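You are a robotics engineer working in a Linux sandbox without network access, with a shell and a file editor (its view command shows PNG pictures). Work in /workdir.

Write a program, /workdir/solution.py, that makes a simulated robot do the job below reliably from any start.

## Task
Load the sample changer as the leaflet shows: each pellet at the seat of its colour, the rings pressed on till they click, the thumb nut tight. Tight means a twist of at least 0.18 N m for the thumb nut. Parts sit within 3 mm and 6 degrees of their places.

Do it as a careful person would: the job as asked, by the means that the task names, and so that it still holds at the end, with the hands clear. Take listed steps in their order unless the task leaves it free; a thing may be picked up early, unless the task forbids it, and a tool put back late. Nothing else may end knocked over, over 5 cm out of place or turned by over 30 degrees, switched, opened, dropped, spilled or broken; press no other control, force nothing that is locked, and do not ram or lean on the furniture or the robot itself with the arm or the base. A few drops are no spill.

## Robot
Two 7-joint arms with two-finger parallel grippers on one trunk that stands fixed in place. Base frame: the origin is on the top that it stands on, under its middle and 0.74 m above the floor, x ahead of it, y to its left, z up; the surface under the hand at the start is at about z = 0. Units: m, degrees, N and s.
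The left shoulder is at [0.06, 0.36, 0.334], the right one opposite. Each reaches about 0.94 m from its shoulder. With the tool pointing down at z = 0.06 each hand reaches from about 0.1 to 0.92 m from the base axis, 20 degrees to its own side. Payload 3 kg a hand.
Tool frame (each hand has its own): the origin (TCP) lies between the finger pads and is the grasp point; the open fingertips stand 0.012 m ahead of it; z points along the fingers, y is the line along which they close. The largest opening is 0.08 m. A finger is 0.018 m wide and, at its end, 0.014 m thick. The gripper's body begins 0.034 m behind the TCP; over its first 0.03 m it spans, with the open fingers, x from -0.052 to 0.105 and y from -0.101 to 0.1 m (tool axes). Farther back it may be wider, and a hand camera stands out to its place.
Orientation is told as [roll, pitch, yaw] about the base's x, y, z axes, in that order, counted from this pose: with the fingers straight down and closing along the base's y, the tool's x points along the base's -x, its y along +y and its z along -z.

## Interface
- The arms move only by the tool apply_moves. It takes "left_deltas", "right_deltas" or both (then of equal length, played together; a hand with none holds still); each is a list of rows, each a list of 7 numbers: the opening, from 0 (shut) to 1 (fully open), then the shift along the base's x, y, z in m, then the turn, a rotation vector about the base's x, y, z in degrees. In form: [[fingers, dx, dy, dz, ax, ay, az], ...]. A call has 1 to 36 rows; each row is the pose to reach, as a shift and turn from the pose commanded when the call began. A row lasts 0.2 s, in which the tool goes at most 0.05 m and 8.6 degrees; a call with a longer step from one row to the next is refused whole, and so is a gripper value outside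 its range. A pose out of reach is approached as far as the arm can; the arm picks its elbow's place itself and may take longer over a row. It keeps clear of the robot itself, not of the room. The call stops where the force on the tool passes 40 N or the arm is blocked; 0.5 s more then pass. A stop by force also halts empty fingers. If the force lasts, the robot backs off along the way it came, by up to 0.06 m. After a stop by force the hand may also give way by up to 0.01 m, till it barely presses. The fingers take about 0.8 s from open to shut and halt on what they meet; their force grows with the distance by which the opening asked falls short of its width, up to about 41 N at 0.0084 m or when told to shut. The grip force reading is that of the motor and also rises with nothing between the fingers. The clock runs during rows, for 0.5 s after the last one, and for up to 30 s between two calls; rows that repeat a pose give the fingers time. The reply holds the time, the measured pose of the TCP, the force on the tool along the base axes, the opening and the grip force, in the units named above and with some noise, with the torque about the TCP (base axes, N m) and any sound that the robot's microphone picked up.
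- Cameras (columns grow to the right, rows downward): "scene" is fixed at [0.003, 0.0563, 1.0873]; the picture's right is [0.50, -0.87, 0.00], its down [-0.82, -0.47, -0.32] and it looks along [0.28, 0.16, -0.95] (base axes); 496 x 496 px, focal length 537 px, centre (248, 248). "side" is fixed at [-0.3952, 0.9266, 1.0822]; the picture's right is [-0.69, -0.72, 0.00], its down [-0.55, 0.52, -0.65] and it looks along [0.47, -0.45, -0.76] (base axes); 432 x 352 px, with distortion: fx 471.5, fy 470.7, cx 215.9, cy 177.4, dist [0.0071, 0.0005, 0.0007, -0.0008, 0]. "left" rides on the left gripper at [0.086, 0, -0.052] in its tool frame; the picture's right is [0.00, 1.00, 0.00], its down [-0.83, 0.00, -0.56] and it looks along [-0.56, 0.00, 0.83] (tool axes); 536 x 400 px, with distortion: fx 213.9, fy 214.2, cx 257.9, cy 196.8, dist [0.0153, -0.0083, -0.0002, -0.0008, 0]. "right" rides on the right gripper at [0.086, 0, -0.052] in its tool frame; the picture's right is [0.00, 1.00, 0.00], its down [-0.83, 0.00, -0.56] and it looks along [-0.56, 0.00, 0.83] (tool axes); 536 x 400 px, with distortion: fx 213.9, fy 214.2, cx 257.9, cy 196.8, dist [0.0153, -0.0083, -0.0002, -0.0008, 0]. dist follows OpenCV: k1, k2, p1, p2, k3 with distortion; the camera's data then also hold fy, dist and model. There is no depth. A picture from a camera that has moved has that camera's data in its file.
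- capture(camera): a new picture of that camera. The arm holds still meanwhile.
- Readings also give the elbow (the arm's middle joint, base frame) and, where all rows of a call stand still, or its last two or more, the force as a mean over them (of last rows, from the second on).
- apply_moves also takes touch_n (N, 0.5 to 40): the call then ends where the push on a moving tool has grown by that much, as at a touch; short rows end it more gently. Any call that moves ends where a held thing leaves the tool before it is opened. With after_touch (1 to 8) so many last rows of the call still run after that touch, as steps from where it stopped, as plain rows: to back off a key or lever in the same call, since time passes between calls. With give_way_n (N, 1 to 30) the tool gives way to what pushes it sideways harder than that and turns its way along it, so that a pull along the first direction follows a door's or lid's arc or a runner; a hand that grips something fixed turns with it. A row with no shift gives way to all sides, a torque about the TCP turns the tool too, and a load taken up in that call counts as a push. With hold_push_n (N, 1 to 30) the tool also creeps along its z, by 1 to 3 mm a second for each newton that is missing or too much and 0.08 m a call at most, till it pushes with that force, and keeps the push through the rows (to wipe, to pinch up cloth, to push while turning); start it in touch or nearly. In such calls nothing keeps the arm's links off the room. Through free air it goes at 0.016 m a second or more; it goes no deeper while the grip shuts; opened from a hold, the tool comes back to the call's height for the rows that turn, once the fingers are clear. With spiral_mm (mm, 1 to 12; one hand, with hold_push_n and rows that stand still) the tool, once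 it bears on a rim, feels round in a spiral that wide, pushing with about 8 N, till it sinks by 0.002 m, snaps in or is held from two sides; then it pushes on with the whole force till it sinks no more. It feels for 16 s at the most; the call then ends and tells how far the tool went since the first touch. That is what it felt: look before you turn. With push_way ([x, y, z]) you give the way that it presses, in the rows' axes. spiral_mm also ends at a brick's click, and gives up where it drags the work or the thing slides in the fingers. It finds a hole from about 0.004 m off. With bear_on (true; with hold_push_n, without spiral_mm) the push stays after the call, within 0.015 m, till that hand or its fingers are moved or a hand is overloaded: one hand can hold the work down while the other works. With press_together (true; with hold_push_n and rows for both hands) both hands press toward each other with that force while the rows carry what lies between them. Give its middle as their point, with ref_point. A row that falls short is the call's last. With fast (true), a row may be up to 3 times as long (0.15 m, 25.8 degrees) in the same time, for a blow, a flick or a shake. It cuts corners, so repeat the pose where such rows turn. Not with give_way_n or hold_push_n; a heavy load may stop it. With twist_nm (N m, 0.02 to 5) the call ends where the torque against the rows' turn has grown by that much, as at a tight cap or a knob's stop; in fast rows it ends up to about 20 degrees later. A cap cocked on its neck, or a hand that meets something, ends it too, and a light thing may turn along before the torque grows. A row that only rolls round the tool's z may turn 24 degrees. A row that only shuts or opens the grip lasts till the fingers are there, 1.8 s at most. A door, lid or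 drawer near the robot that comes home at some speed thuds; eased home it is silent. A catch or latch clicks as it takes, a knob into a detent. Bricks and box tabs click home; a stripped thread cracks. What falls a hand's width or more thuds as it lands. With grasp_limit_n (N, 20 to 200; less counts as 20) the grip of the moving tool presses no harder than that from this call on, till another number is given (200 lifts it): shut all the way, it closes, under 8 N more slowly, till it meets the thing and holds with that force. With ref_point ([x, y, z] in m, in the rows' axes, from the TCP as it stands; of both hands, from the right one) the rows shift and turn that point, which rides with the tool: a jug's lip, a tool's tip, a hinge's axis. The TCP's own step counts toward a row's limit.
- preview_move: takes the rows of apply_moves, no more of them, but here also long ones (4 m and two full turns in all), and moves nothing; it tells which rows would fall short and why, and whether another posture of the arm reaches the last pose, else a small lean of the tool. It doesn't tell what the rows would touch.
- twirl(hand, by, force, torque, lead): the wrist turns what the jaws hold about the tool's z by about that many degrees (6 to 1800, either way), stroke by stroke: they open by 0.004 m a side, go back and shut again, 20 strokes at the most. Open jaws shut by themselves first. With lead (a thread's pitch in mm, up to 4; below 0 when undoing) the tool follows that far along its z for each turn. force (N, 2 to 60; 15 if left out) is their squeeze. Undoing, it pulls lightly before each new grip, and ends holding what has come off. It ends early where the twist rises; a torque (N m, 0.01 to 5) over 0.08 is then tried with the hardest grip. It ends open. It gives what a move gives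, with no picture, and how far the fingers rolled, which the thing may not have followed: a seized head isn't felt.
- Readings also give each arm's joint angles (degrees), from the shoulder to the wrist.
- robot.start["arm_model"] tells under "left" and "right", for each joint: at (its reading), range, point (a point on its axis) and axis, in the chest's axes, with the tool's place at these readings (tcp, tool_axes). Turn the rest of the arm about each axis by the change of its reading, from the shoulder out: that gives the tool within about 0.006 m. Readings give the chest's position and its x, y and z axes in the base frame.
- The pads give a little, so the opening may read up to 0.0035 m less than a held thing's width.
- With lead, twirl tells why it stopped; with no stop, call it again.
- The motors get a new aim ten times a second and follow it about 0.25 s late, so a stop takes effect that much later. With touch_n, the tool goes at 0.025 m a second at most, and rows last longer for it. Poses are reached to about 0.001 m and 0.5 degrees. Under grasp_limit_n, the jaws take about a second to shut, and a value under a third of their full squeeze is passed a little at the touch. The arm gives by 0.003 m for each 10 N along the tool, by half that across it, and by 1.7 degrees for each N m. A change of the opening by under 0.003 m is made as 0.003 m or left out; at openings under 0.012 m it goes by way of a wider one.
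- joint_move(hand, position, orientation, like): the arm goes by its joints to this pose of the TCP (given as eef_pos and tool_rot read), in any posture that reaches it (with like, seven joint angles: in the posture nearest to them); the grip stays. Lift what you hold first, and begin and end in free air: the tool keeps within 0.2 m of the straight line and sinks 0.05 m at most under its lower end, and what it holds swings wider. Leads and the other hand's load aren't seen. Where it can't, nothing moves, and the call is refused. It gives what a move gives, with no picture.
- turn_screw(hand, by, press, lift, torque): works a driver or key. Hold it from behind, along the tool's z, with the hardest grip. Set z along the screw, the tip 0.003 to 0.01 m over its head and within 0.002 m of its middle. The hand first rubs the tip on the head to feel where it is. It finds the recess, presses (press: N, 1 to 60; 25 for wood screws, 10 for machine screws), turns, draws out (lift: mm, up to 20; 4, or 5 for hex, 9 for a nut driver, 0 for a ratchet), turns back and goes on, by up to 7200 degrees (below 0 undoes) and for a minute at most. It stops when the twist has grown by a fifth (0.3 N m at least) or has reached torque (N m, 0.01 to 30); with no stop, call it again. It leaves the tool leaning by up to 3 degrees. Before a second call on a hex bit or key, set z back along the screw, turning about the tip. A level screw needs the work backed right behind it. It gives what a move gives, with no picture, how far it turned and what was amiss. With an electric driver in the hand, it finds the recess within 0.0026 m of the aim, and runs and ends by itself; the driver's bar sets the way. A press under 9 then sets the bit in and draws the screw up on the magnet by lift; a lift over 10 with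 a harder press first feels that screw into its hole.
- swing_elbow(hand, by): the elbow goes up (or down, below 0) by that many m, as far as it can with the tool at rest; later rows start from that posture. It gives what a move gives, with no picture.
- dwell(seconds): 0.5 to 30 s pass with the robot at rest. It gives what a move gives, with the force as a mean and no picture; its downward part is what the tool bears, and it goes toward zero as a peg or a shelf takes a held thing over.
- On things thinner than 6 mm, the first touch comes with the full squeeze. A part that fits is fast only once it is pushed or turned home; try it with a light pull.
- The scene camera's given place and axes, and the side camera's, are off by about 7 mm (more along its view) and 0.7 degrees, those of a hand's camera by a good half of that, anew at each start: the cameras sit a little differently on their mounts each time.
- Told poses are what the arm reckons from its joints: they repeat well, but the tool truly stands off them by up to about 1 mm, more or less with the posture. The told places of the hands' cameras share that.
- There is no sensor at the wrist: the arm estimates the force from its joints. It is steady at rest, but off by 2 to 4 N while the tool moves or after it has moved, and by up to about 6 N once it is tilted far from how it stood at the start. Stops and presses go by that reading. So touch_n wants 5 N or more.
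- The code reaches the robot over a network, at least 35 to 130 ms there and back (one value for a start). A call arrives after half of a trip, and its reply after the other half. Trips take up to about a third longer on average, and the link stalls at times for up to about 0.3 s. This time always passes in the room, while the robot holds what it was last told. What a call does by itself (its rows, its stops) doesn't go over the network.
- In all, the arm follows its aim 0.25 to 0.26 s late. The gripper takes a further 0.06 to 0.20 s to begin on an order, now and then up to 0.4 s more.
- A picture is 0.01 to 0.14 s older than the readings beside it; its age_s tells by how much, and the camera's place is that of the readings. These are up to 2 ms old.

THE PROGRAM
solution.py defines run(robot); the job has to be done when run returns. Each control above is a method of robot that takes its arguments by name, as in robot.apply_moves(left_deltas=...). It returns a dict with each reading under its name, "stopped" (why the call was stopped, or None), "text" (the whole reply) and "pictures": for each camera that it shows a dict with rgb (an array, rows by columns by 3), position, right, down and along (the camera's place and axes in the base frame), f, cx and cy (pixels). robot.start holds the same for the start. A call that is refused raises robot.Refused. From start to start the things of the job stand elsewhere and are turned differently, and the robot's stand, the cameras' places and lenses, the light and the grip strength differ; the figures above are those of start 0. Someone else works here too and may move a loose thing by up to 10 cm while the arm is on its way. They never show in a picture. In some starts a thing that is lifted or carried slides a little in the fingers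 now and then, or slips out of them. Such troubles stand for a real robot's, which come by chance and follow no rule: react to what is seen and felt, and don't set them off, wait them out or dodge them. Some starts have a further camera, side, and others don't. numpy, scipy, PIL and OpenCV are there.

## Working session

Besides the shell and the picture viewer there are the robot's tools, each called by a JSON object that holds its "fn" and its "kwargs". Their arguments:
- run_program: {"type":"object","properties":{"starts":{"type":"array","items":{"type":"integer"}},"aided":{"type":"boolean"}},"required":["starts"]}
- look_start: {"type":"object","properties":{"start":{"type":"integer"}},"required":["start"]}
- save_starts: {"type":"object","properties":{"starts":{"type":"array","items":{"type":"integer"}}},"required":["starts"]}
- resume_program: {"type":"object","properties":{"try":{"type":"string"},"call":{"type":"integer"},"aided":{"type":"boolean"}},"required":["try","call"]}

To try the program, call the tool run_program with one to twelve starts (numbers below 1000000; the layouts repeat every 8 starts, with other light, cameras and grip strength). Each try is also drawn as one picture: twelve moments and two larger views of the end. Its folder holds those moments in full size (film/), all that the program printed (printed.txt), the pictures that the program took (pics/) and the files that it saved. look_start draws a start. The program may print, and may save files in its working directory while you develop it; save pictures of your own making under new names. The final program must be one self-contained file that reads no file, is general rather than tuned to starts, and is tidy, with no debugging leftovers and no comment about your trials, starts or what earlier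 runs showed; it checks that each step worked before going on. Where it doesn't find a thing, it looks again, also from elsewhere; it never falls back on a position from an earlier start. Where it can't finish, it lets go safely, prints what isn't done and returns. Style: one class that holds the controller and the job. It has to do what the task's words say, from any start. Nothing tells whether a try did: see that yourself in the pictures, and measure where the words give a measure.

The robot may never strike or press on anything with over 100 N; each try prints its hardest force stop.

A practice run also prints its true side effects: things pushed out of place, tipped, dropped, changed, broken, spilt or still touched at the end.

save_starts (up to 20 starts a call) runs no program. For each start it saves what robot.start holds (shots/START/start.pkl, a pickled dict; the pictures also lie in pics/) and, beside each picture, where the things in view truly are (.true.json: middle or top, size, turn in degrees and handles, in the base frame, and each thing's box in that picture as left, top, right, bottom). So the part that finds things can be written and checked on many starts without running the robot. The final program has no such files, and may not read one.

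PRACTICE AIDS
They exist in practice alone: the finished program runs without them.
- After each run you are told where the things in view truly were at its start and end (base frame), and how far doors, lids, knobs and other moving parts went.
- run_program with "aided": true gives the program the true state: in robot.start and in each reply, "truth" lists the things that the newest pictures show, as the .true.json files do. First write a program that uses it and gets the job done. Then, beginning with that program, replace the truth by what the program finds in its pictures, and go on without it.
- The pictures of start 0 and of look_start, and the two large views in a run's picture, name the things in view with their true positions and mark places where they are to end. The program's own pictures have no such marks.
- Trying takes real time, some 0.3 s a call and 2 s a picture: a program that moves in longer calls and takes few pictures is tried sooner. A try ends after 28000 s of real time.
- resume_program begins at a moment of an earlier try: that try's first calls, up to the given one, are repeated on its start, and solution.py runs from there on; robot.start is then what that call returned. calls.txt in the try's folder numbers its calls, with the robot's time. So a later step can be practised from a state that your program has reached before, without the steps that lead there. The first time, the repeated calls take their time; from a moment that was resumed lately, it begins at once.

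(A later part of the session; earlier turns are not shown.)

```bash
cd /workdir; cat src/e_plan* src/f_move*
```

```text
    # ---------------------------------------------------------------- free room

    def other(self, arm):
        return self.arms[HANDS[arm.name == HANDS[0]]]

    def load_balls(self, held, sheet=True):
        """Balls that fill a held part, in the tool frame."""
        shape = SHAPES[held.kind]
        size = min(shape.radius, shape.height / 2 + 0.003)
        centres = [self.circle(shape.radius - 0.85 * size, z, 8)[0]
                   for z in np.linspace(0.6 * size, shape.height - 0.6 * size, 1 + round(shape.height / 0.015))]
        if held.kind == "cover" and sheet:
            centres += [self.circle(radius, 0.004, round(radius * 330))[0] for radius in (0.038, 0.06, 0.079)]
        centres = self.held_points(held.grip, np.vstack(centres)) @ TOOL_DOWN
        return np.c_[centres, np.full(len(centres), size)]

    def body(self, arm, q, width, held=None):
        """Centres and radii of the balls round an arm with its fingers and its load."""
        centres, radii = self.balls(arm, q)
        pos, rot = self.tool_pose(arm, q)
        more = np.vstack([self.finger_balls(width)] + ([self.load_balls(held)] if held else []))
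        ends = pos[:, None] + more[:, :3] @ rot.transpose(0, 2, 1)
        return np.concatenate([centres, ends], 1), np.r_[radii, more[:, 3]]

    def columns(self, without=None):
        """All that stands on the table, but for the leaflet, as upright cylinders (x, y, radius, top)."""
        columns = []
        for part in self.parts:
            if part is not without:
                shape, (x, y, z) = SHAPES[part.kind], part.foot
                columns.append([x, y, shape.radius + min(part.error, 0.004), z + shape.height])
                if part.kind == "cover":
                    columns.append([x, y, COVER_RADIUS, z + 0.004])
        if self.changer is not None:
            x, y = self.changer.pose[:2]
            top = SHAPES["cover"].rest + 0.004 if "cover" in self.sites[5] else SEAT_TOP
            columns += [[x, y, PLATE_RADIUS, top], *self.changer_columns(self.changer.pose, without)]
        return np.reshape(columns, (-1, 4))

    @staticmethod
    def ball_gap(centres, radii, others, sizes):
        """Per posture, the least gap between its balls and some fixed ones."""
        gaps = (cdist(centres.reshape(-1, 3), others) - sizes).min(1).reshape(centres.shape[:2])
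        return (gaps - radii).min(1)

    def arm_gap(self, arm, centres, radii):
        """Per posture of the other arm's balls, the room to spare toward this arm as it stands."""
        own, sizes = self.body(arm, arm.q[None], arm.width, arm.held)
        return self.ball_gap(centres, radii, own[0], self.padded(sizes))

    @staticmethod
    def padded(radii):
        """The radii of an arm's balls with the room that the other arm leaves round them."""
        return radii + np.where(np.arange(len(radii)) < ELBOW_BALL, BODY_MARGIN, ARM_MARGIN)

    def gaps(self, arm, q, width, held=None, without=None, working=False):
        """Per posture, the room to spare toward the robot and the room, and the gap to the job's things.

        While working, the other arm counts as out of the way and the fingertips may skim what is below them.
        """
        centres, radii = self.body(arm, q, width, held)
        other, hand = self.other(arm), len(ARM_BALLS)
        fingers = hand + len(HAND_BALLS)
        load = fingers + 2 * len(FINGER_BALLS)
        low = arm.foot[:, 2] < 0.15
        spare = [self.ball_gap(centres[:, ELBOW_BALL:limit], radii[ELBOW_BALL:limit], fixed[:, :3], fixed[:, 3] + margin)
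                 for fixed, margin, limit in (
                     (STAND_BALLS, STAND_MARGIN, None), (other.foot, BODY_MARGIN, None),
                     (np.vstack([arm.foot[low], other.foot[low]]), FOOT_MARGIN, load))]
        if not working:
            spare.append(self.arm_gap(other, centres, radii))
        between = np.linalg.norm(centres[:, WRIST_BALL:, None] - centres[:, None, :11], axis=3)
        spare.append((between - radii[WRIST_BALL:, None] - radii[:11]).min((1, 2)) - BODY_MARGIN)
        local = (centres - self.table.centre) @ self.table.axes
        bottoms = centres[..., 2] - radii
        spare.append((TABLE_SIZE[0] / 2 - local[..., 0] - radii).min(1) - WALL_MARGIN)
        overhang = (abs(local[..., :2]) - np.array(TABLE_SIZE) / 2).max(2)
        spare.append(np.maximum(0.16 - overhang, np.minimum(bottoms - 0.28, 0.5 - overhang)).min(1))
        spare.append(bottoms[:, ELBOW_BALL:hand].min(1) - 0.05)
        wide, deep, high = LEAFLET_SIZE
        if self.leaflet is None:
            beyond = np.maximum(bottoms - high - 0.01, -0.1 - local[..., 0] - radii)
            spare.append(beyond[:, ELBOW_BALL:].min(1) - LEAFLET_MARGIN)
        else:
            x, y, z = np.moveaxis((centres - self.leaflet.foot) @ self.leaflet.axes, 2, 0)
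            slope = np.max([(z * deep - x * high) / np.hypot(deep, high), z - high, x - deep - 0.04], 0)
            side = abs(y) - wide / 2
            outside = np.hypot(slope.clip(0), side.clip(0)) + np.maximum(slope, side).clip(None, 0)
            spare.append((outside - radii).min(1) - LEAFLET_MARGIN)
        columns = np.vstack([[0, 0, 9, 0 if working else SHAPES["spacer"].height], self.columns(without)])
        centres[:, fingers:load, 2] += 0.007 * working
        ends = centres[:, 18:].reshape(-1, 3)
        side, above = cdist(ends[:, :2], columns[:, :2]) - columns[:, 2], ends[:, 2:] - columns[:, 3]
        outside = (np.hypot(side.clip(0), above.clip(0)) + np.maximum(side, above).clip(None, 0)).min(1)
        return np.min(spare, 0), (outside.reshape(len(q), len(radii) - 18) - radii[18:]).min(1)

    # ---------------------------------------------------------------- planning

    def strain(self, arm, q):
        """How awkward postures are: near a joint's stop, near a singular pose, or with the elbow swung far."""
        weakest = np.linalg.svd(self.jacobian(q) * np.repeat([1, 0.3], 3)[:, None], compute_uv=False)[:, -1]
        return (3 * (1 - self.leeway(arm, q) / 0.3).clip(0) ** 2 + 4 * (1 - weakest / 0.09).clip(0) ** 2
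                + 0.4 * abs(q[:, 4]) + 0.2 * abs(q[:, 2]))

    def approaches(self, arm, foot, grip, width, rise, held=None, without=None, slant=False):
        """Postures from which the hand can come down by rise till a gripped part stands at foot.

        It comes straight down, or with slant along the fingers. Gives the postures above and below,
        and what each costs, the cheapest first.
        """
        lean = -grip[3]
        if abs(lean) < 0.05:
            top = self.rolled(arm, self.postures(arm, foot + (rise - grip[2]) * UP, TOOL_DOWN))
        else:
            tools = [self.attitude(yaw, lean) for yaw in np.radians(np.arange(0, 360, 10))]
            top = np.vstack([self.postures(arm, foot + rise * (-tool[:, 2] if slant else UP)
                                           - tool @ TOOL_DOWN @ grip[:3], tool, 0.4) for tool in tools])
        way = self.tool_pose(arm, top)[1][:, :, 2] if slant else -UP
        return self.descents(arm, top, rise * way, width, held, without)

    def descents(self, arm, top, way, width, held=None, without=None):
        """Those of the postures from which a straight way down is free; as approaches."""
        middle = self.follow(arm, top, way / 2, 2)
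        bottom = self.follow(arm, middle, way / 2, 2)
        drift = self.tool_pose(arm, bottom)[0] - self.tool_pose(arm, top)[0] - way
        good = (np.minimum(self.leeway(arm, top), self.leeway(arm, bottom)) > 0.035)
        good &= (np.linalg.norm(drift, axis=1) < 0.004) & (abs(bottom - top).max(1) < 0.6)
        spare, gap = np.ones(len(top)), np.ones(len(top))
        for q, load in ((bottom, None), (top, held), (middle, None)):
            if good.any():
                more = self.gaps(arm, q[good], width, load, without, working=True)
                spare[good], gap[good] = np.minimum(spare[good], more[0]), np.minimum(gap[good], more[1])
                good &= (spare > 0) & (gap > 0.001)
        top, bottom, spare, gap = top[good], bottom[good], spare[good], gap[good]
        cost = self.strain(arm, bottom) + 2 * (1 - spare / 0.04).clip(0) ** 2 + 8 * (1 - spare / 0.013).clip(0)
        cost += 3 * (1 - gap / 0.008).clip(0) ** 2 + self.bad_luck(arm, top)
        order = np.argsort(cost)
        return Bag(top=top[order], bottom=bottom[order], cost=cost[order])

    def bad_luck(self, arm, q):
        """A cost for postures, and for poses of the tool, like those from which something went wrong before."""
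        (pos, rot), (places, turns) = self.tool_pose(arm, q), self.tool_pose(arm, arm.shunned)
        alike = (cdist(pos, places) < 0.015) & (cdist(rot.reshape(-1, 9), turns.reshape(-1, 9)) < 0.3)
        return 3 * (self.distances(q, arm.shunned) < 0.3).sum(1) + 5 * alike.sum(1)

    @staticmethod
    def distances(first, second):
        return cdist(first * JOINT_WEIGHTS, second * JOINT_WEIGHTS)

    def stations(self, arm):
        """Postures with the tool pointing down, spread over the arm's reach: to pass, to look and to wait."""
        if arm.stations is None:
            found = []
            while len(found) < 600:
                away, angle = self.random.uniform(0.12, 0.72), self.random.uniform(-np.pi, np.pi)
                pos = np.array([away * np.cos(angle), away * np.sin(angle), self.random.uniform(0.09, 0.48)])
                pos[:2] += arm.shoulder[:2]
                if self.on_table(pos) or (away < 0.4 and pos[2] > 0.33):
                    q = self.postures(arm, pos, TOOL_DOWN)
                    q[:, 6] = self.random.uniform(arm.low[6] + 0.3, arm.high[6] - 0.3, len(q))
                    found += list(q[np.argsort(self.strain(arm, q) + self.random.uniform(0, 2.5, len(q)))[:2]])
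            arm.stations = np.array(found)
        return arm.stations

    def passage(self, arm, ends, slack):
        """A function that tells, per pair of postures, what share of the straight joint move between them is free.

        Near the given ends of a route, less room will do. The slack is how much more than there the tool may lean;
        it also limits how high a part is carried.
        """
        width = max(arm.width, arm.fingers * FULL_OPENING)
        spare, gap = self.gaps(arm, ends, width, arm.held)
        pos, rot = self.tool_pose(arm, ends)
        steepest = np.arccos(-rot[:, 2, 2].clip(-1, 1)).max() + slack
        highest = pos[:, 2].max() + (0.6 * slack ** 2 if arm.held else 1)

        def free(q):
            near = (1 - self.distances(q, ends) / 0.3).clip(0)
            least_spare = 0.012 + (near * (spare - 0.016)).clip(None, 0).min(1)
            least_gap = 0.018 + (near * (gap - 0.022)).clip(None, 0).min(1)
            has_spare, has_gap = self.gaps(arm, q, width, arm.held)
            pos, rot = self.tool_pose(arm, q)
            modest = (-rot[:, 2, 2] > np.cos(steepest)) & (pos[:, 2] < highest)
            return (has_spare > least_spare) & (has_gap > least_gap) & modest

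        def advance(first, second):
            first, way = np.broadcast_arrays(first, second - first)
            steps = 0.025 / (np.linalg.norm(way * JOINT_WEIGHTS, axis=1) + 1e-9)
            shares, going = np.zeros(len(way)), np.arange(len(way))
            while len(going):
                ahead = (shares[going, None] + steps[going, None] * np.arange(1, 9)).clip(0, 1)
                q = first[going, None] + ahead[..., None] * way[going, None]
                passed = free(q.reshape(-1, 7)).reshape(-1, 8).cumprod(1)
                shares[going] = np.maximum(shares[going], (ahead * passed).max(1))
                going = going[(passed[:, -1] > 0) & (shares[going] < 1)]
            return shares

        return advance

    def waypoints(self, arm, trees, effort):
        """Postures to grow the search trees toward: first the goals, then detours over the direct way, then any."""
        start, goal = trees[0].q[0], trees[1].q[0]
        if effort == 0:
            return trees[1].q[:4]
        if effort < 3:
            line = np.linspace(start, goal, 5)
            line = np.vstack([line, np.c_[line[1:4, :6], [start[6], start[6], goal[6]]]])
            return np.vstack([self.follow(arm, line, rise * effort ** 2 * UP, 6) for rise in (0.03, 0.06)])
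        grown = np.vstack([self.random.choice(tree.q, 7) for tree in trees])
        grown = self.follow(arm, grown + self.random.normal(0, 0.25, grown.shape), 0.05 * UP)
        return np.vstack([grown, self.random.choice(self.stations(arm), 12), self.random.uniform(
            arm.low, arm.high, (3, 7))])

    def route(self, arm, goals, costs, slack, patience):
        """Postures to pass on straight joint moves to one of some goals, the cheapest first; or None."""
        advance = self.passage(arm, np.vstack([arm.q, goals]), slack)
        trees = [Bag(q=arm.q[None], parent=[-1], cost=np.zeros(1)), Bag(q=goals, parent=[-1] * len(goals), cost=costs)]
        for effort in range(patience):
            targets = self.waypoints(arm, trees, effort).clip(arm.low + 0.04, arm.high - 0.04)
            tips = {}
            for side in (0, 1) if effort % 2 == 0 else (1, 0):
                tree = trees[side]
                near = (self.distances(targets, tree.q) + (0.9 if effort < 3 else 0.05) * tree.cost).argmin(1)
                shares = advance(tree.q[near], targets)
                targets = tree.q[near] + shares[:, None] * (targets - tree.q[near])
                lengths = np.linalg.norm((targets - tree.q[near]) * JOINT_WEIGHTS, axis=1)
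                tips[side] = len(tree.q) + np.arange(len(targets))
                tree.q, tree.cost = np.vstack([tree.q, targets]), np.r_[tree.cost, tree.cost[near] + lengths + 0.05]
                tree.parent += list(near)
            if (shares == 1).any():
                best = np.where(shares == 1, trees[0].cost[tips[0]] + trees[1].cost[tips[1]], np.inf).argmin()
                halves = [self.branch(trees[side], tips[side][best]) for side in (0, 1)]
                path = halves[0][::-1] + halves[1][1:]
                return self.shortened(self.shortened(path[::-1], advance)[::-1], advance)[1:]
        return None

    @staticmethod
    def branch(tree, node):
        """The postures from a node of a search tree back to its root."""
        path = []
        while node >= 0:
            path.append(tree.q[node])
            node = tree.parent[node]
        return path

    @staticmethod
    def shortened(path, advance):
        """A path with its corners cut."""
        kept, rest = [path[0]], np.array(path[1:])
        while len(rest):
            skip = np.flatnonzero(advance(kept[-1], rest) == 1).max(initial=0)
            corner = rest[skip]
            rest = rest[skip + 1:]
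            if len(rest):
                beyond = np.linspace(corner, rest[0], 6)[:-1]
                corner = beyond[np.flatnonzero(advance(kept[-1], beyond) == 1).max(initial=0)]
            kept.append(corner)
        return kept

    # ---------------------------------------------------------------- moving

    def move(self, arm, pos=None, rot=None, step=0.03, **options):
        """Takes the tool along a straight line, in rows of about a step at the most; gives the reply."""
        shift = np.zeros(3) if pos is None else pos - arm.pos
        turn = np.zeros(3) if rot is None else Rotation.from_matrix(rot @ arm.rot.T).as_rotvec(degrees=True)
        count = min(int(max(np.linalg.norm(shift) / step, np.linalg.norm(turn) / 6)) + 1, 36)
        rows = np.c_[np.full(count, arm.fingers), np.outer(np.arange(1, count + 1) / count, np.r_[shift, turn])]
        reply = self.read(self.robot.apply_moves(**{arm.name + "_deltas": rows.tolist()}, **options))
        self.check_hold(arm, reply)
        return reply

    def reach(self, arm, pos, rot=None, within=0.002, **options):
        """Moves the tool to a place and makes up for what it falls short; tells whether it is there."""
        for _ in range(3):
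            stopped = self.move(arm, pos, rot, **options)["stopped"]
            if stopped or np.linalg.norm(arm.pos - pos) < within:
                break
        return np.linalg.norm(arm.pos - pos) < max(within, 0.002)

    def set_fingers(self, arm, width):
        arm.fingers = min(width / FULL_OPENING, 1.0)
        self.move(arm)

    def check_hold(self, arm, reply):
        """Raises if the part has left the fingers, and marks where to look for it."""
        if arm.held and (arm.width < 2 * SHAPES[arm.held.kind].radius - 0.008 or "left the" in str(reply["stopped"])):
            kind, arm.held = arm.held.kind, None
            self.suspect(arm.pos)
            raise RuntimeError(f"the {kind} slipped out of the fingers")

    def travel(self, arm, goals, costs):
        """Brings an arm by joint moves to one of some postures, a cheap one if it can; tells whether it got there."""
        picked = []
        costs = costs + 0.5 * self.distances(goals, arm.q[None])[:, 0]
        for i in np.argsort(costs):
            if len(picked) < 16 and (self.distances(goals[i:i + 1], goals[picked]) > 0.25).all():
                picked.append(i)
        goals, costs = goals[picked], 2 * costs[picked] - self.distances(goals[picked], arm.q[None])[:, 0]
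        for _ in range(3 if picked else 0):
            good = costs < costs[0] + 3
            path = (self.route(arm, goals[good], costs[good], 0.35 if arm.held else 0.7, 14)
                    or self.route(arm, goals, costs, 1.0, 50))
            if path is None:
                return False
            legs = []
            for first, second in zip([arm.q] + path, path):
                count = 1 + int((abs(second - first) / np.r_[[0.7] * 6, 2.2]).max())
                legs += list(np.linspace(first, second, count + 1)[1:])
            if all(self.swing(arm, q) for q in legs):
                return True
            costs = costs + 4 * (self.distances(goals, path[-1][None])[:, 0] < 0.3)
            goals, costs = goals[np.argsort(costs)], np.sort(costs)
        return False

    def swing(self, arm, q):
        """One joint move, or rows along the same way if that is refused; tells whether it ended as asked."""
        pos, rot = self.tool_pose(arm, q[None])
        angles = Rotation.from_matrix(rot[0] @ TOOL_DOWN).as_euler("xyz", degrees=True)
        try:
            reply, leeway = self.robot.joint_move(hand=arm.name, position=pos[0].tolist(), orientation=angles.tolist(),
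                                                  like=np.degrees(q).tolist()), 0.2
        except self.robot.Refused:
            count = min(2 + int(abs(q - arm.q).sum() / 0.07), 36)
            places, turns = self.tool_pose(arm, np.linspace(arm.q, q, count + 1)[1:])
            turns = Rotation.from_matrix(turns @ arm.rot.T).as_rotvec(degrees=True)
            rows = np.c_[np.full(count, arm.fingers), places - arm.pos, turns]
            reply, leeway = self.robot.apply_moves(**{arm.name + "_deltas": rows.tolist()}), 0.45
        self.check_hold(arm, self.read(reply))
        return not reply["stopped"] and abs(arm.q - q).max() < leeway and np.linalg.norm(arm.pos - pos[0]) < 0.012

    def free_stations(self, arm, lowest):
        q = self.stations(arm)
        q = q[self.tool_pose(arm, q)[0][:, 2] > lowest]
        spare, gap = self.gaps(arm, q, FULL_OPENING, arm.held)
        return q[(spare > 0.025) & (gap > 0.03) & (self.distances(q, arm.shunned) > 0.3).all(1)]

    def make_way(self, arm, needed):
        """Sends the other arm to wait high up, away from the changer and from some postures that this one needs."""
        idle = self.other(arm)
        q = np.vstack([idle.q, self.free_stations(idle, 0.26)])
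        centres, radii = self.balls(idle, q)
        busy = np.linspace(arm.shoulder, np.r_[self.changer.pose[:2], 0.15], 5)
        busy = np.vstack([busy, busy + 0.3 * UP, np.linspace(arm.shoulder, [0, 0, 0.3], 3)])
        room = self.ball_gap(centres[:, ELBOW_BALL:], radii[ELBOW_BALL:], busy, 0)
        own, sizes = self.body(arm, needed, FULL_OPENING, arm.held)
        spare = self.ball_gap(centres, self.padded(radii), own.reshape(-1, 3), np.tile(sizes, len(needed)))
        costs = 25 * (0.3 - room).clip(0) + 200 * (0.04 - spare).clip(0) + 0.5 * self.strain(idle, q)
        if costs[0] > costs.min() + 1.5 or spare[0] < min(0.015, spare.max() - 0.005):
            self.travel(idle, q[1:], costs[1:])

    def go(self, arm, ways):
        """Brings an arm to the upper end of one of the best of some approaches."""
        idle = self.other(arm)
        costs = ways.cost + 0.5 * self.distances(ways.top, arm.q[None])[:, 0]
        for attempt in range(3 if len(costs) else 0):
            best = costs.argmin()
            ends = np.array([ways.top[best], ways.bottom[best]])
            sweep = np.vstack([np.linspace(arm.q, ends[0], 6), ends[1]])
            if attempt or self.arm_gap(idle, *self.body(arm, sweep, FULL_OPENING, arm.held)).min() < 0.04:
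                self.make_way(arm, ends)
            clear = np.minimum(*(self.arm_gap(idle, *self.body(arm, q, arm.width, arm.held))
                                 for q in (ways.top, ways.bottom))) > 0
            if self.travel(arm, ways.top[clear], ways.cost[clear]):
                return
            costs += 5 * (self.distances(ways.top, ends[:1])[:, 0] < 0.6)
        arm.shunned = np.vstack([arm.shunned, ways.top[np.argsort(ways.cost)[:6]]])
        raise RuntimeError(f"the {arm.name} arm finds no free way")

    # ---------------------------------------------------------------- looking

    def look(self, camera):
        if camera in HANDS:
            self.check_hold(self.arms[camera], self.read(self.robot.dwell(seconds=0.5)))
        return self.make_view(camera, self.robot.capture(camera=camera)["pictures"][camera])

    def suspect(self, place):
        """Marks the table round a place as worth a new look."""
        apart = np.linalg.norm(self.cells[:, :2] - place[:2], axis=1)
        self.unseen = 0.1 * self.unseen + np.exp(-(apart / 0.11) ** 2) + 0.02 * np.exp(-apart / 0.3)

    def prospect(self, arm, q):
        """The chances that the hand's camera would have in a posture."""
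        pos, rot = self.tool_pose(arm, q[None])
        view = Bag(**vars(arm.lens), tool_pos=pos[0], tool_rot=rot[0])
        self.pose_camera(view, arm.calibration)
        posts = [[0, 0, 0.04, 0.9]] + [[*each.shoulder[:2], 0.08, 0.42] for each in self.arms.values()]
        return self.chances(view) * ~self.screened(view.pos, self.cells, posts)

    def look_elsewhere(self, lowest=0.15):
        """Takes a hand's camera to where it shows the most of what is unseen; gives the view."""
        options = []
        for arm in self.arms.values():
            q = self.free_stations(arm, lowest)[:250]
            gains = np.array([self.prospect(arm, each) @ self.unseen for each in q])
            away = self.distances(q, arm.q[None])[:, 0]
            gains *= self.random.uniform(0.85, 1, len(q)) * (away > 0.2) / (1 + 0.15 * away)
            options += [(gains[i], arm, q[i]) for i in np.argsort(-gains)[:3]]
        for _, arm, q in sorted(options, key=lambda option: -option[0]):
            if self.travel(arm, q[None], np.zeros(1)):
                self.unseen *= 1 - 0.4 * self.prospect(arm, q)
                return self.look(arm.name)
            arm.shunned = np.vstack([arm.shunned, q])
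        raise RuntimeError("no camera can be brought to a new place")

    def survey(self):
        """Finds the wall, the leaflet, the changer and the loose parts."""
        pictures = self.robot.start["pictures"]
        views = [self.make_view(name, picture) for name, picture in pictures.items()]
        self.find_wall(views)
        for view in views:
            if view.name in HANDS:
                arm = self.arms[view.name]
                arm.lens = Bag(name=view.name, focal=view.focal, centre=view.centre, dist=view.dist,
                               clear=np.ones_like(view.clear))
                self.reach(arm, np.r_[arm.pos[:2], max(arm.pos[2], 0.34)], within=0.01)
        sightings = []
        for count in range(18):
            views.append(self.look_elsewhere(0.33))
            self.unseen *= 1 - self.chances(views[-1])
            sightings.append(self.spot_changer(views[-1]))
            if count % 3 == 2:
                views += [self.look(name) for name in pictures if name not in HANDS]
                sightings.append(self.spot_changer(views[-1]))
            if count >= 5 and any(sightings):
                self.find_leaflet(views)
                if self.leaflet is not None:
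                    break
        else:
            raise RuntimeError("the leaflet or the changer isn't to be seen")
        self.changer = max(filter(None, sightings), key=lambda seen: seen.support)
        self.find_wall(views)
        for view in sorted(views, key=lambda view: view.name in HANDS):
            self.take_stock(view)
        for arm in self.arms.values():
            self.calibrate_hand(arm)
        for _ in range(3):
            if all(sum(part.kind == kind for part in self.parts) >= len(self.sites_of(kind)) for kind in SHAPES):
                break
            self.take_stock(self.look_elsewhere())

    def over_changer(self, arm):
        """Postures from which the hand's camera shows the whole changer, as approaches without a way down."""
        offsets = np.vstack([np.zeros(3), self.circle(0.04, 0, 5)[0], self.circle(0.08, 0.02, 7)[0]])
        centre = np.r_[self.changer.pose[:2], 0]
        spots = np.vstack([centre + offsets + z * UP for z in (0.145, 0.19)])
        q = np.vstack([self.rolled(arm, self.postures(arm, spot, TOOL_DOWN, 0.6), 25) for spot in spots])
        ways = self.descents(arm, q, np.zeros(3), FULL_OPENING, arm.held)
        pos, rot = self.tool_pose(arm, ways.top)
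        ahead, aside = np.einsum("nj,njk->kn", centre - pos, rot)[:2] * [[-1], [1]]
        ways.cost += (np.hypot(ahead + 0.015, 0.7 * aside) / 0.05) ** 2
        ways.cost += 5 * (self.gaps(arm, ways.top, FULL_OPENING, arm.held, working=True)[1] < 0.025)
        return ways

    def calibrate_hand(self, arm):
        """Looks at the changer from four sides to learn how the camera sits on this hand."""
        views, given = [], arm.calibration
        for _ in range(12):
            ways = self.over_changer(arm)
            pos, rot = self.tool_pose(arm, ways.top)
            for view in views:
                ways.cost += 4 * np.exp(3 * (rot[:, :, 0] @ view.tool_rot[:, 0] - 1))
                ways.cost += 1.5 * np.exp(-(np.linalg.norm(pos - view.tool_pos, axis=1) / 0.04) ** 2)
            self.go(arm, ways)
            before, view = self.changer.pose, self.look(arm.name)
            if not self.follow_changer(view):
                self.search_changer(arm)
                continue
            view.seats = self.image_of_changer(view, self.changer.pose, self.seat_centres() + SEAT_TOP * UP)
            moved = np.linalg.norm(self.changer.pose[:2] - before[:2]) > 0.03
            views = [view] if moved else views[-3:] + [view]
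            if len(views) == 4:
                pose = self.calibrate(arm, views, self.changer.pose)
                checks = [self.fit_changer(view, pose) for view in views]
                if all(support > 0.5 and np.linalg.norm(fit[:2] - pose[:2]) < 0.001 for fit, support in checks):
                    self.changer.pose, arm.calibrated = pose, True
                    return self.take_stock(view)
                arm.calibration = given
        raise RuntimeError(f"the {arm.name} hand's camera doesn't show the changer well")

    def follow_changer(self, view, within=0.15):
        """Measures the changer anew; tells whether the view shows it."""
        pose, support = self.fit_changer(view, np.r_[self.changer.pose[:3], 0])
        if support < 0.55 or not self.arms[view.name].calibrated:
            seen = self.spot_changer(view, self.changer.pose, within)
            if seen is not None and seen.support > support - 0.1:
                seen.pose[2] += seen.colours.index(self.changer.colours[0]) * 2 * np.pi / 5
                pose, support = self.fit_changer(view, seen.pose)
        if support > 0.4:
            self.changer.pose = pose
        return support > 0.4

    def search_changer(self, arm):
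        """Looks for the changer from elsewhere, when it doesn't show from where this arm is."""
        arm.shunned = np.vstack([arm.shunned, arm.q])
        self.suspect(self.changer.pose)
        for _ in range(8):
            view = self.look_elsewhere(0.25)
            if self.follow_changer(view, 0.4):
                return
            self.unseen *= 1 - self.chances(view)
        raise RuntimeError("the changer isn't to be seen")
```

```bash
cd /workdir; cat src/g_job*; cat t_plan.py
```

```text
    # ---------------------------------------------------------------- taking parts

    @staticmethod
    def sites_of(kind):
        return list(SEATS) if kind in ("cup", "pellet", "ring") else [STUD]

    def belongs(self, part, site):
        return part.kind != "pellet" or part.colour == self.changer.colours[site]

    def place_of(self, kind, site):
        """Where the middle of a part's foot is to be."""
        pose = self.changer.pose
        return np.r_[(pose if site == STUD else self.seat_centres(pose)[site])[:2], SHAPES[kind].rest]

    def grips_for(self, kind):
        """The grips that a part can be taken with, the upright one first; the last two reach farthest."""
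        grips = [np.array([0, 0, -SHAPES[kind].grasp, 0])]
        for degrees, ahead in ((-15, 0), (15, 0), (-30, 0), (30, 0), (-45, 0), (30, 0.005), (-45, -0.005)):
            lean = np.radians(degrees)
            grips.append(np.r_[self.turn("y", lean) @ [ahead, 0, -SHAPES[kind].grasp - 0.002], lean])
        return grips

    def ways_to_take(self, arm, part, grip):
        opening = 2 * SHAPES[part.kind].radius + 0.014
        return self.approaches(arm, part.foot, grip, opening, PICK_RISE, Bag(kind=part.kind, grip=grip), part, True)

    def ways_to_place(self, arm, held, site, loaded=True):
        """The approaches to a site; for the nut, those are cheap that leave the hand room to turn."""
        shape = SHAPES[held.kind]
        rise = max(shape.entry + 0.03 - shape.rest, 0.045)
        ways = self.approaches(arm, self.place_of(held.kind, site), held.grip, 2 * shape.radius + 0.008, rise, held,
                               "nut")
        if held.kind == "nut":
            rolls = (cdist(ways.top[:, :6], ways.top[:, :6]) < 1e-6).sum(1) / len(self.rolled(arm, arm.q[None]))
            ways.cost += 12 * (1 - rolls) + 4 * loaded * (1 - self.winding(arm, ways.top) / 3.2).clip(0)
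        return ways

    def ways_on_to(self, arm, part, grip, site):
        """The ways to take a part, with the cost of going on from each to its site."""
        ways = self.ways_to_take(arm, part, grip)
        later = self.ways_to_place(arm, Bag(kind=part.kind, grip=grip), site)
        ways.cost += (self.distances(ways.top, later.top) + later.cost).min(1, initial=12)
        return ways

    def placing_costs(self, kind, site, grips):
        """Per arm and grip, what it costs to put a part at a site; the nut takes an upright hand."""
        return np.array([[np.inf if kind == "nut" and grip[3] else
                          self.ways_to_place(arm, Bag(kind=kind, grip=grip), site).cost.min(initial=np.inf)
                          for grip in grips] for arm in self.arms.values()])

    def wanted_parts(self, kind, sites):
        """The known parts for these sites; searches the table while there is none."""
        for count in range(14):
            parts = [part for part in self.parts if part.kind == kind and any(self.belongs(part, s) for s in sites)]
            if parts:
                return parts
            if count == 7:
                self.unseen[:] = 1
            self.take_stock(self.look_elsewhere())
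        raise RuntimeError(f"no {kind} is to be seen")

    def choose(self, kind, sites):
        """The arm, the part, the grip and the site that suit best for the next move.

        A part that one grip can't both take and place is set down on the way for another.
        """
        def costs_of(parts, sites, grips):
            take = np.array([[[self.ways_to_take(arm, part, grip).cost.min(initial=60) + 0.8 * (arm.pos[2] > 0.24)
                               + 30 * max(0.1 - part.score, 0) for grip in grips] for arm in arms] for part in parts])
            place = np.array([self.placing_costs(kind, site, grips) for site in sites])
            place = np.minimum(place, 7 + place.min((1, 2), keepdims=True)).clip(0, 60)
            return take[:, None] + place + [(index > 0) + index / 3 for index in range(len(grips))]

        parts, arms, grips = self.wanted_parts(kind, sites), list(self.arms.values()), self.grips_for(kind)
        costs = costs_of(parts, sites, grips[:1])
        least = costs.min((2, 3)) + 200 * ~np.array([[self.belongs(part, site) for site in sites] for part in parts])
        i, j = min(zip(*linear_sum_assignment(least)), key=lambda pair: least[pair])
        costs = costs[i, j] if least[i, j] < 5.5 else costs_of([parts[i]], [sites[j]], grips)[0, 0]
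        if costs.min() >= 60:
            self.lose_track(parts[i])
            raise RuntimeError(f"no hand can get at the {kind}")
        arm, grip = np.unravel_index(costs.argmin(), costs.shape)
        return arms[arm], parts[i], grips[grip], sites[j]

    def tool_for(self, arm, grip, foot):
        """The pose of the tool, facing as it does now, in which a gripped part stands upright at a place."""
        rot = self.attitude(np.arctan2(-arm.rot[0, 1], arm.rot[1, 1]), -grip[3])
        return foot - rot @ TOOL_DOWN @ grip[:3], rot

    def lose_track(self, part):
        self.parts = [known for known in self.parts if known is not part]
        self.suspect(part.foot)

    def take(self, arm, part, grip, site):
        """Picks a part up; raises if it isn't where it was seen, or isn't caught."""
        kind, shape = part.kind, SHAPES[part.kind]
        opening = 2 * shape.radius + 0.014
        for _ in range(3):
            planned = part.foot.copy()
            self.set_fingers(arm, opening)
            self.go(arm, self.ways_on_to(arm, part, grip, site))
            above = self.look(arm.name)
            self.take_stock(above)
            if part.kind != kind or not self.belongs(part, site):
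                raise RuntimeError(f"what was taken for a {kind} is another part")
            found = self.match_part(above, kind, part.foot, 9)
            if not found or found.score < 0:
                self.lose_track(part)
                raise RuntimeError(f"the {kind} isn't where it was seen")
            part.foot, _ = self.locate(above, kind, found.foot, 0.0056)
            if np.linalg.norm(part.foot - planned) < 0.008:
                break
        pos, rot = self.tool_for(arm, grip, part.foot)
        top, start = pos - PICK_RISE * rot[:, 2], arm.q
        if not self.come_down(arm, pos, rot):
            arm.shunned = np.vstack([arm.shunned, start])
            self.reach(arm, top)
            raise RuntimeError(f"the fingers didn't get round the {kind}")
        foot, support = self.locate(self.look(arm.name), kind, part.foot, 0.0048)
        self.set_fingers(arm, 0)
        if abs(arm.width - 2 * shape.radius + 0.001) > 0.004:
            arm.shunned = np.vstack([arm.shunned, start])
            self.set_fingers(arm, opening)
            self.reach(arm, top)
            raise RuntimeError(f"the {kind} wasn't caught")
        offset = ((foot if support > 0.4 else part.foot) - arm.pos) @ arm.rot @ TOOL_DOWN
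        self.parts = [known for known in self.parts if known is not part]
        arm.held = Bag(kind=kind, colour=part.colour, grip=np.r_[offset * [1, 0, 1], grip[3]], site=site, tries=0)
        self.reach(arm, top, within=0.005, step=0.015)

    # ---------------------------------------------------------------- putting parts in place

    def sight_grip(self, arm, view):
        grip, support = self.measure_grip(view, arm.held)
        if support > 0.35:
            arm.held.grip = grip
        return support > 0.35

    def let_go(self, arm, rise):
        """Opens the fingers a little and draws them straight up."""
        held, arm.held = arm.held, None
        self.set_fingers(arm, 2 * SHAPES[held.kind].radius + 0.008)
        self.reach(arm, arm.pos + rise * UP, within=0.004, step=0.015)

    def set_aside(self, arm):
        """Stands the held part on a free spot, where it can be taken with the grip that suits its site best."""
        held, shape = arm.held, SHAPES[arm.held.kind]
        grips = self.grips_for(held.kind)
        costs = self.placing_costs(held.kind, held.site, grips) + np.arange(len(grips))
        taker, grip = np.unravel_index(costs.argmin(), costs.shape)
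        taker, grip = self.arms[HANDS[taker]], grips[grip]
        size = COVER_RADIUS if held.kind == "cover" else shape.radius
        columns, spots = self.columns(), self.cells * [1, 1, 0]
        room = np.minimum((cdist(spots[:, :2], columns[:, :2]) - columns[:, 2]).min(1) - 0.02,
                          cdist(spots, spots[~self.bare]).min(1, initial=1)) - size
        spots = spots[(room > 0.025) & self.on_table(spots, size + 0.06)]
        handy = sum(abs(np.linalg.norm((spots - each.shoulder)[:, :2], axis=1) - 0.42) for each in (arm, taker))
        for spot in spots[np.argsort(handy + 0.4 * np.linalg.norm(spots - arm.pos, axis=1))][:120:3]:
            part = Bag(kind=held.kind, colour=held.colour, foot=spot, score=0.2, missed=0, error=0.003)
            ways = self.approaches(arm, spot, held.grip, 2 * shape.radius + 0.008, PICK_RISE, held)
            if ways.cost.min(initial=9) < 4 and self.ways_to_take(taker, part, grip).cost.min(initial=9) < 3.5:
                break
        else:
            raise RuntimeError(f"there is no free spot for the {held.kind}")
        self.go(arm, ways)
        view = self.look(arm.name)
        self.sight_grip(arm, view)
        self.take_stock(view)
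        if any(np.linalg.norm((known.foot - spot)[:2]) < size + 0.04 for known in self.parts):
            raise RuntimeError("the free spot is taken")
        pos, rot = self.tool_for(arm, held.grip, spot)
        self.reach(arm, pos + 0.012 * UP, rot, touch_n=TOUCH_FORCE)
        self.move(arm, pos - 0.005 * UP, step=0.0015, touch_n=TOUCH_FORCE)
        self.let_go(arm, PICK_RISE)
        self.parts.append(part)

    def line_up(self, arm, site):
        """Brings the held part over its site and measures both; tells whether this arm can put it there."""
        held = arm.held
        for _ in range(4):
            ways = self.ways_to_place(arm, held, site)
            if not len(ways.cost) or (held.kind == "nut" and abs(held.grip[3]) > 0.05):
                return False
            planned, lean = self.place_of(held.kind, site), held.grip[3]
            self.go(arm, ways)
            view = self.look(arm.name)
            if not self.sight_grip(arm, view):
                return False
            if not self.follow_changer(view):
                self.search_changer(arm)
            elif np.linalg.norm(self.place_of(held.kind, site) - planned) < 0.005 and abs(held.grip[3] - lean) < 0.06:
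                return True
        raise RuntimeError("the changer isn't where it was seen")

    def lower(self, arm, pos, depth):
        """Lowers the held part till the tool is within depth of a place; feels for the way in if it stops short."""
        for _ in range(3):
            if arm.pos[2] > pos[2] + 0.018:
                if not self.move(arm, arm.pos - 0.011 * UP, step=0.0012, touch_n=TOUCH_FORCE)["stopped"]:
                    self.move(arm, np.r_[arm.pos[:2], pos[2] + 0.004], step=0.004, touch_n=TOUCH_FORCE)
            if arm.pos[2] < pos[2] + 0.018:
                self.move(arm, np.r_[arm.pos[:2], pos[2] - 0.004], step=0.0012, touch_n=TOUCH_FORCE)
            if arm.pos[2] < pos[2] + depth:
                return True
            self.move(arm, hold_push_n=10, spiral_mm=3, push_way=[0, 0, -1])
            if arm.pos[2] < pos[2] + depth:
                return True
        return False

    def come_down(self, arm, pos, rot):
        """Brings the tool down to a place by touch, and makes up on the last stretch for its drift to the side."""
        short = pos + (0.012 * UP if arm.held else -0.028 * rot[:, 2])
        if not self.reach(arm, short, rot, within=0.003, touch_n=TOUCH_FORCE):
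            return False
        stopped = self.move(arm, pos + 0.3 * (arm.pos - short), step=0.003, touch_n=TOUCH_FORCE)["stopped"]
        return np.linalg.norm(arm.pos - pos) < (0.002 if stopped else 0.003)

    def place(self, arm):
        """Puts the held part in its place, or aside for another grip."""
        held, shape = arm.held, SHAPES[arm.held.kind]
        held.tries += 1
        if held.tries > 3 or not self.line_up(arm, held.site):
            return self.set_aside(arm)
        pos, rot = self.tool_for(arm, held.grip, self.place_of(held.kind, held.site))
        top, start, clicks = arm.pos.copy(), arm.q, self.clicks
        entry = pos + (shape.entry - shape.rest) * UP
        if not self.come_down(arm, entry + 0.003 * UP, rot):
            arm.shunned = np.vstack([arm.shunned, start])
            self.reach(arm, top)
            raise RuntimeError(f"the {held.kind} didn't get down to its place")
        if held.kind == "nut":
            home = self.start_thread(arm, entry)
        else:
            home = self.lower(arm, pos, 0.0045 if held.kind == "ring" else 0.002)
        if not home and self.clicks == clicks:
            self.reach(arm, np.r_[arm.pos[:2], top[2]], step=0.01)
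            raise RuntimeError(f"the {held.kind} didn't go home")
        if held.kind == "ring" and self.clicks == clicks:
            self.push(arm)
        self.let_go(arm, top[2] - arm.pos[2])
        self.sites[held.site].append(held.kind)
        self.inspect(arm, held.kind, held.site)
        if held.kind == "ring" and self.clicks == clicks:
            self.press_ring(arm, held.site)

    def push(self, arm):
        """Presses down with the force that a ring needs to click, and eases off again."""
        self.move(arm, arm.pos - 0.02 * UP, step=0.0015, touch_n=SNAP_FORCE)
        self.move(arm, arm.pos + 0.002 * UP)

    def press_ring(self, arm, site):
        """Presses a ring that lies on its cup home with the fingertips."""
        shape, clicks = SHAPES["ring"], self.clicks
        grip = np.array([0, 0, -shape.height - 0.012, 0])
        for _ in range(3):
            place = self.place_of("ring", site)
            ways = {each.name: self.approaches(each, place + 0.008 * UP, grip, 0.022, 0.04)
                    for each in (arm, self.other(arm))}
            arm = self.arms[min(ways, key=lambda name: ways[name].cost.min(initial=np.inf))]
            self.set_fingers(arm, 0.022)
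            self.go(arm, ways[arm.name])
            top = arm.pos.copy()
            self.follow_changer(self.look(arm.name))
            pos, rot = self.tool_for(arm, grip, self.place_of("ring", site))
            self.come_down(arm, pos + 0.007 * UP, rot)
            self.push(arm)
            self.reach(arm, top, step=0.015)
            if self.clicks > clicks or self.inspect(arm, "ring", site)[2] < place[2] + 0.001:
                return
        self.sites[site].remove("ring")
        raise RuntimeError("a ring doesn't click")

    def start_thread(self, arm, entry):
        """Sets the nut on the stud and gives it a first turn under a light push; tells whether it took."""
        self.move(arm, np.r_[arm.pos[:2], entry[2] - 0.006], step=0.001, touch_n=6)
        if abs(arm.pos[2] - entry[2] + 0.001) > 0.0025:
            return False
        axis = arm.rot @ TOOL_DOWN @ arm.held.grip[:3] * [1, 1, 0]
        turn = self.turn("z", -min(self.winding(arm, arm.q[None])[0] - 0.15, 3.0))
        self.move(arm, rot=turn @ arm.rot, hold_push_n=5, ref_point=axis.tolist())
        return True

    @staticmethod
    def winding(arm, q):
        """How far the last joint can still turn the tool clockwise, seen from above."""
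        return q[:, 6] - arm.low[6] if arm.name == "left" else arm.high[6] - q[:, 6]

    def tighten(self):
        """Runs the nut down till it resists twice in a row while it sits on the cover's hub."""
        shape, grip = SHAPES["nut"], self.grips_for("nut")[0]
        opening, twist, resisted = 2 * shape.radius + 0.012, LEAST_TWIST, 0
        ways = {name: self.ways_to_place(arm, Bag(kind="nut", grip=grip), STUD, loaded=False)
                for name, arm in self.arms.items()}
        arm = min(self.arms.values(), key=lambda arm: ways[arm.name].cost.min(initial=np.inf) + 8 * arm.pos[2])
        self.set_fingers(arm, opening)
        self.go(arm, ways[arm.name])
        top = arm.pos.copy()
        foot = self.inspect(arm, "nut", STUD)
        pos, rot = self.tool_for(arm, grip, np.r_[self.changer.pose[:2], foot[2]])
        if self.come_down(arm, pos, rot):
            self.set_fingers(arm, 0)
            twist = np.clip(TWIST_PER_SQUEEZE * arm.squeeze, LEAST_TWIST, MOST_TWIST)
            turns = (foot[2] - shape.rest) / THREAD_PITCH
            while turns > -2.5 and resisted < 2:
                by = 30 if resisted else 360 if turns > 1.5 else 120
                reply = self.read(self.robot.twirl(hand=arm.name, by=by, force=15, torque=float(twist),
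                                                   lead=THREAD_PITCH * 1000))
                arm.fingers = arm.width / FULL_OPENING
                resisted = resisted + 1 if "twist" in str(reply["stopped"]) else 0
                turns -= max(reply.get("fingers rolled", by), 20) / 360
                pos[2] = shape.rest + shape.grasp + max(turns, 0) * THREAD_PITCH
                if np.linalg.norm(arm.pos - pos) > 0.0015:
                    self.move(arm, pos, self.tool_for(arm, grip, foot)[1], touch_n=TOUCH_FORCE)
        self.set_fingers(arm, opening)
        self.reach(arm, np.r_[arm.pos[:2], top[2]], step=0.015)
        self.tight = resisted == 2 and self.inspect(arm, "nut", STUD)[2] < shape.rest + 0.002
        if not self.tight:
            raise RuntimeError("the nut isn't tight yet")

    def inspect(self, arm, kind, site):
        """Where the foot of a part that was put in place shows; raises if no view shows it there."""
        for attempt in range(3):
            if attempt:
                ways = self.over_changer(arm)
                ways.cost += 5 * (self.tool_pose(arm, ways.top)[1][:, :, 0] @ arm.rot[:, 0] > 0)
                self.go(arm, ways)
            view = self.look(arm.name)
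            self.follow_changer(view)
            place = self.place_of(kind, site)
            rises = np.arange(0, 0.0101 if kind == "nut" else 0.0041, 0.002)
            foot, support = max((self.fit_part([view], kind, place + rise * UP, (0.0005, 0.0005, 0.002))
                                 for rise in rises), key=lambda fit: fit[1])
            right = kind != "pellet" or self.colour_of(view, kind, foot) == self.changer.colours[site]
            if support > 0.35 and right and np.linalg.norm((foot - place)[:2]) < 0.0025:
                return foot
        self.sites[site].remove(kind)
        self.suspect(place)
        raise RuntimeError(f"the {kind} doesn't show in its place")

    # ---------------------------------------------------------------- the job

    def open_sites(self, kind):
        return [site for site in self.sites_of(kind) if kind not in self.sites[site]]

    def persist(self, action, done, tries):
        """Repeats an action till something is done, whatever sets it back, but only so often."""
        for _ in range(tries):
            if not done():
                try:
                    action()
                except (RuntimeError, self.robot.Refused) as setback:
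                    print(f"Setback: {setback}.")
        if not done():
            raise RuntimeError("too many setbacks")

    def advance(self, kind):
        """Takes the next move in a step of the leaflet."""
        if not self.open_sites(kind):
            return self.tighten()
        if not any(arm.held for arm in self.arms.values()):
            self.take(*self.choose(kind, self.open_sites(kind)))
        self.place(next(arm for arm in self.arms.values() if arm.held))

    def withdraw(self):
        """Puts down what a hand still holds and takes the hands well clear of the table."""
        for arm in self.arms.values():
            try:
                if arm.held:
                    self.set_aside(arm)
                if arm.pos[2] < 0.24 and self.changer is not None:
                    q = self.free_stations(arm, 0.26)
                    self.travel(arm, q, self.strain(arm, q))
            except (RuntimeError, self.robot.Refused) as setback:
                print(f"Setback: {setback}.")

    def run(self):
        try:
            self.survey()
            for kind in SHAPES:
                self.persist(lambda: self.advance(kind), lambda: self.tight if kind == "nut" else not self.open_sites(kind),
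                             10 + 3 * len(self.sites_of(kind)))
            print("The sample changer is loaded and the thumb nut is tight.")
        except (RuntimeError, self.robot.Refused) as reason:
            missing = [f"{len(self.open_sites(kind))} x {kind}" for kind in SHAPES if self.open_sites(kind)]
            print(f"Giving up: {reason}. Not done: {', '.join(missing + ['tightening the nut'])}.")
        self.withdraw()


def run(robot):
    SampleChangerJob(robot).run()
from lib import *
import os
GT=pickle.load(open('tmp/gt.pkl','rb'))
def world(i):
    f=f'tmp/w{i}.pkl';J=job(i)
    if not os.path.exists(f):
        V=start_views(J)+log_views(J,f'009_start{i}');J.find_wall(V);J.find_leaflet(V)
        J.changer=[s for s in (J.spot_changer(v) for v in V if v.name in HANDS) if s][0];J.changer.pose[3]=0
        pickle.dump((J.table,J.leaflet,J.changer,J.cells),open(f,'wb'))
    J.table,J.leaflet,J.changer,J.cells=pickle.load(open(f,'rb'));J.seen=np.ones(len(J.cells))
    J.parts=[Bag(kind=k,colour=c or 'x',foot=np.r_[p,CARD_TOP*(k=='pellet')],error=.002,missed=0,score=.2) for k,c,p in GT[i%8]]
    return J
if __name__=='__main__':
  for i in RUNS:
    J=world(i);t=time.time();print('--',i)
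    def f(a): return '%.1f'%a.cost[0] if len(a.cost) else '-'
    for kind in('cup','pellet','ring','spacer','cover','nut'):
        sh=SHAPES[kind];grip=np.array([0,0,-sh.grasp,0]);held=Bag(kind=kind,grip=grip)
        s=kind+' pick '+' '.join('/'.join(f(J.approaches(a,p.foot,grip,2*sh.radius+.014,.055,without=p)) for a in J.arms.values()) for p in J.parts if p.kind==kind)
        C=J.seat_centres(J.changer.pose) if kind in('cup','pellet','ring') else [np.r_[J.changer.pose[:2],0]]
        s+='  place '+' '.join('/'.join(f(J.approaches(a,c+sh.rest*UP,grip,2*sh.radius+.008,.038 if len(C)>1 else STUD_TOP+.03-sh.rest,held)) for a in J.arms.values()) for c in C)
        for k in (range(5) if len(C)>1 else [5]): J.sites[k].append(kind)
        print(s)
    print(round(time.time()-t,1))
```

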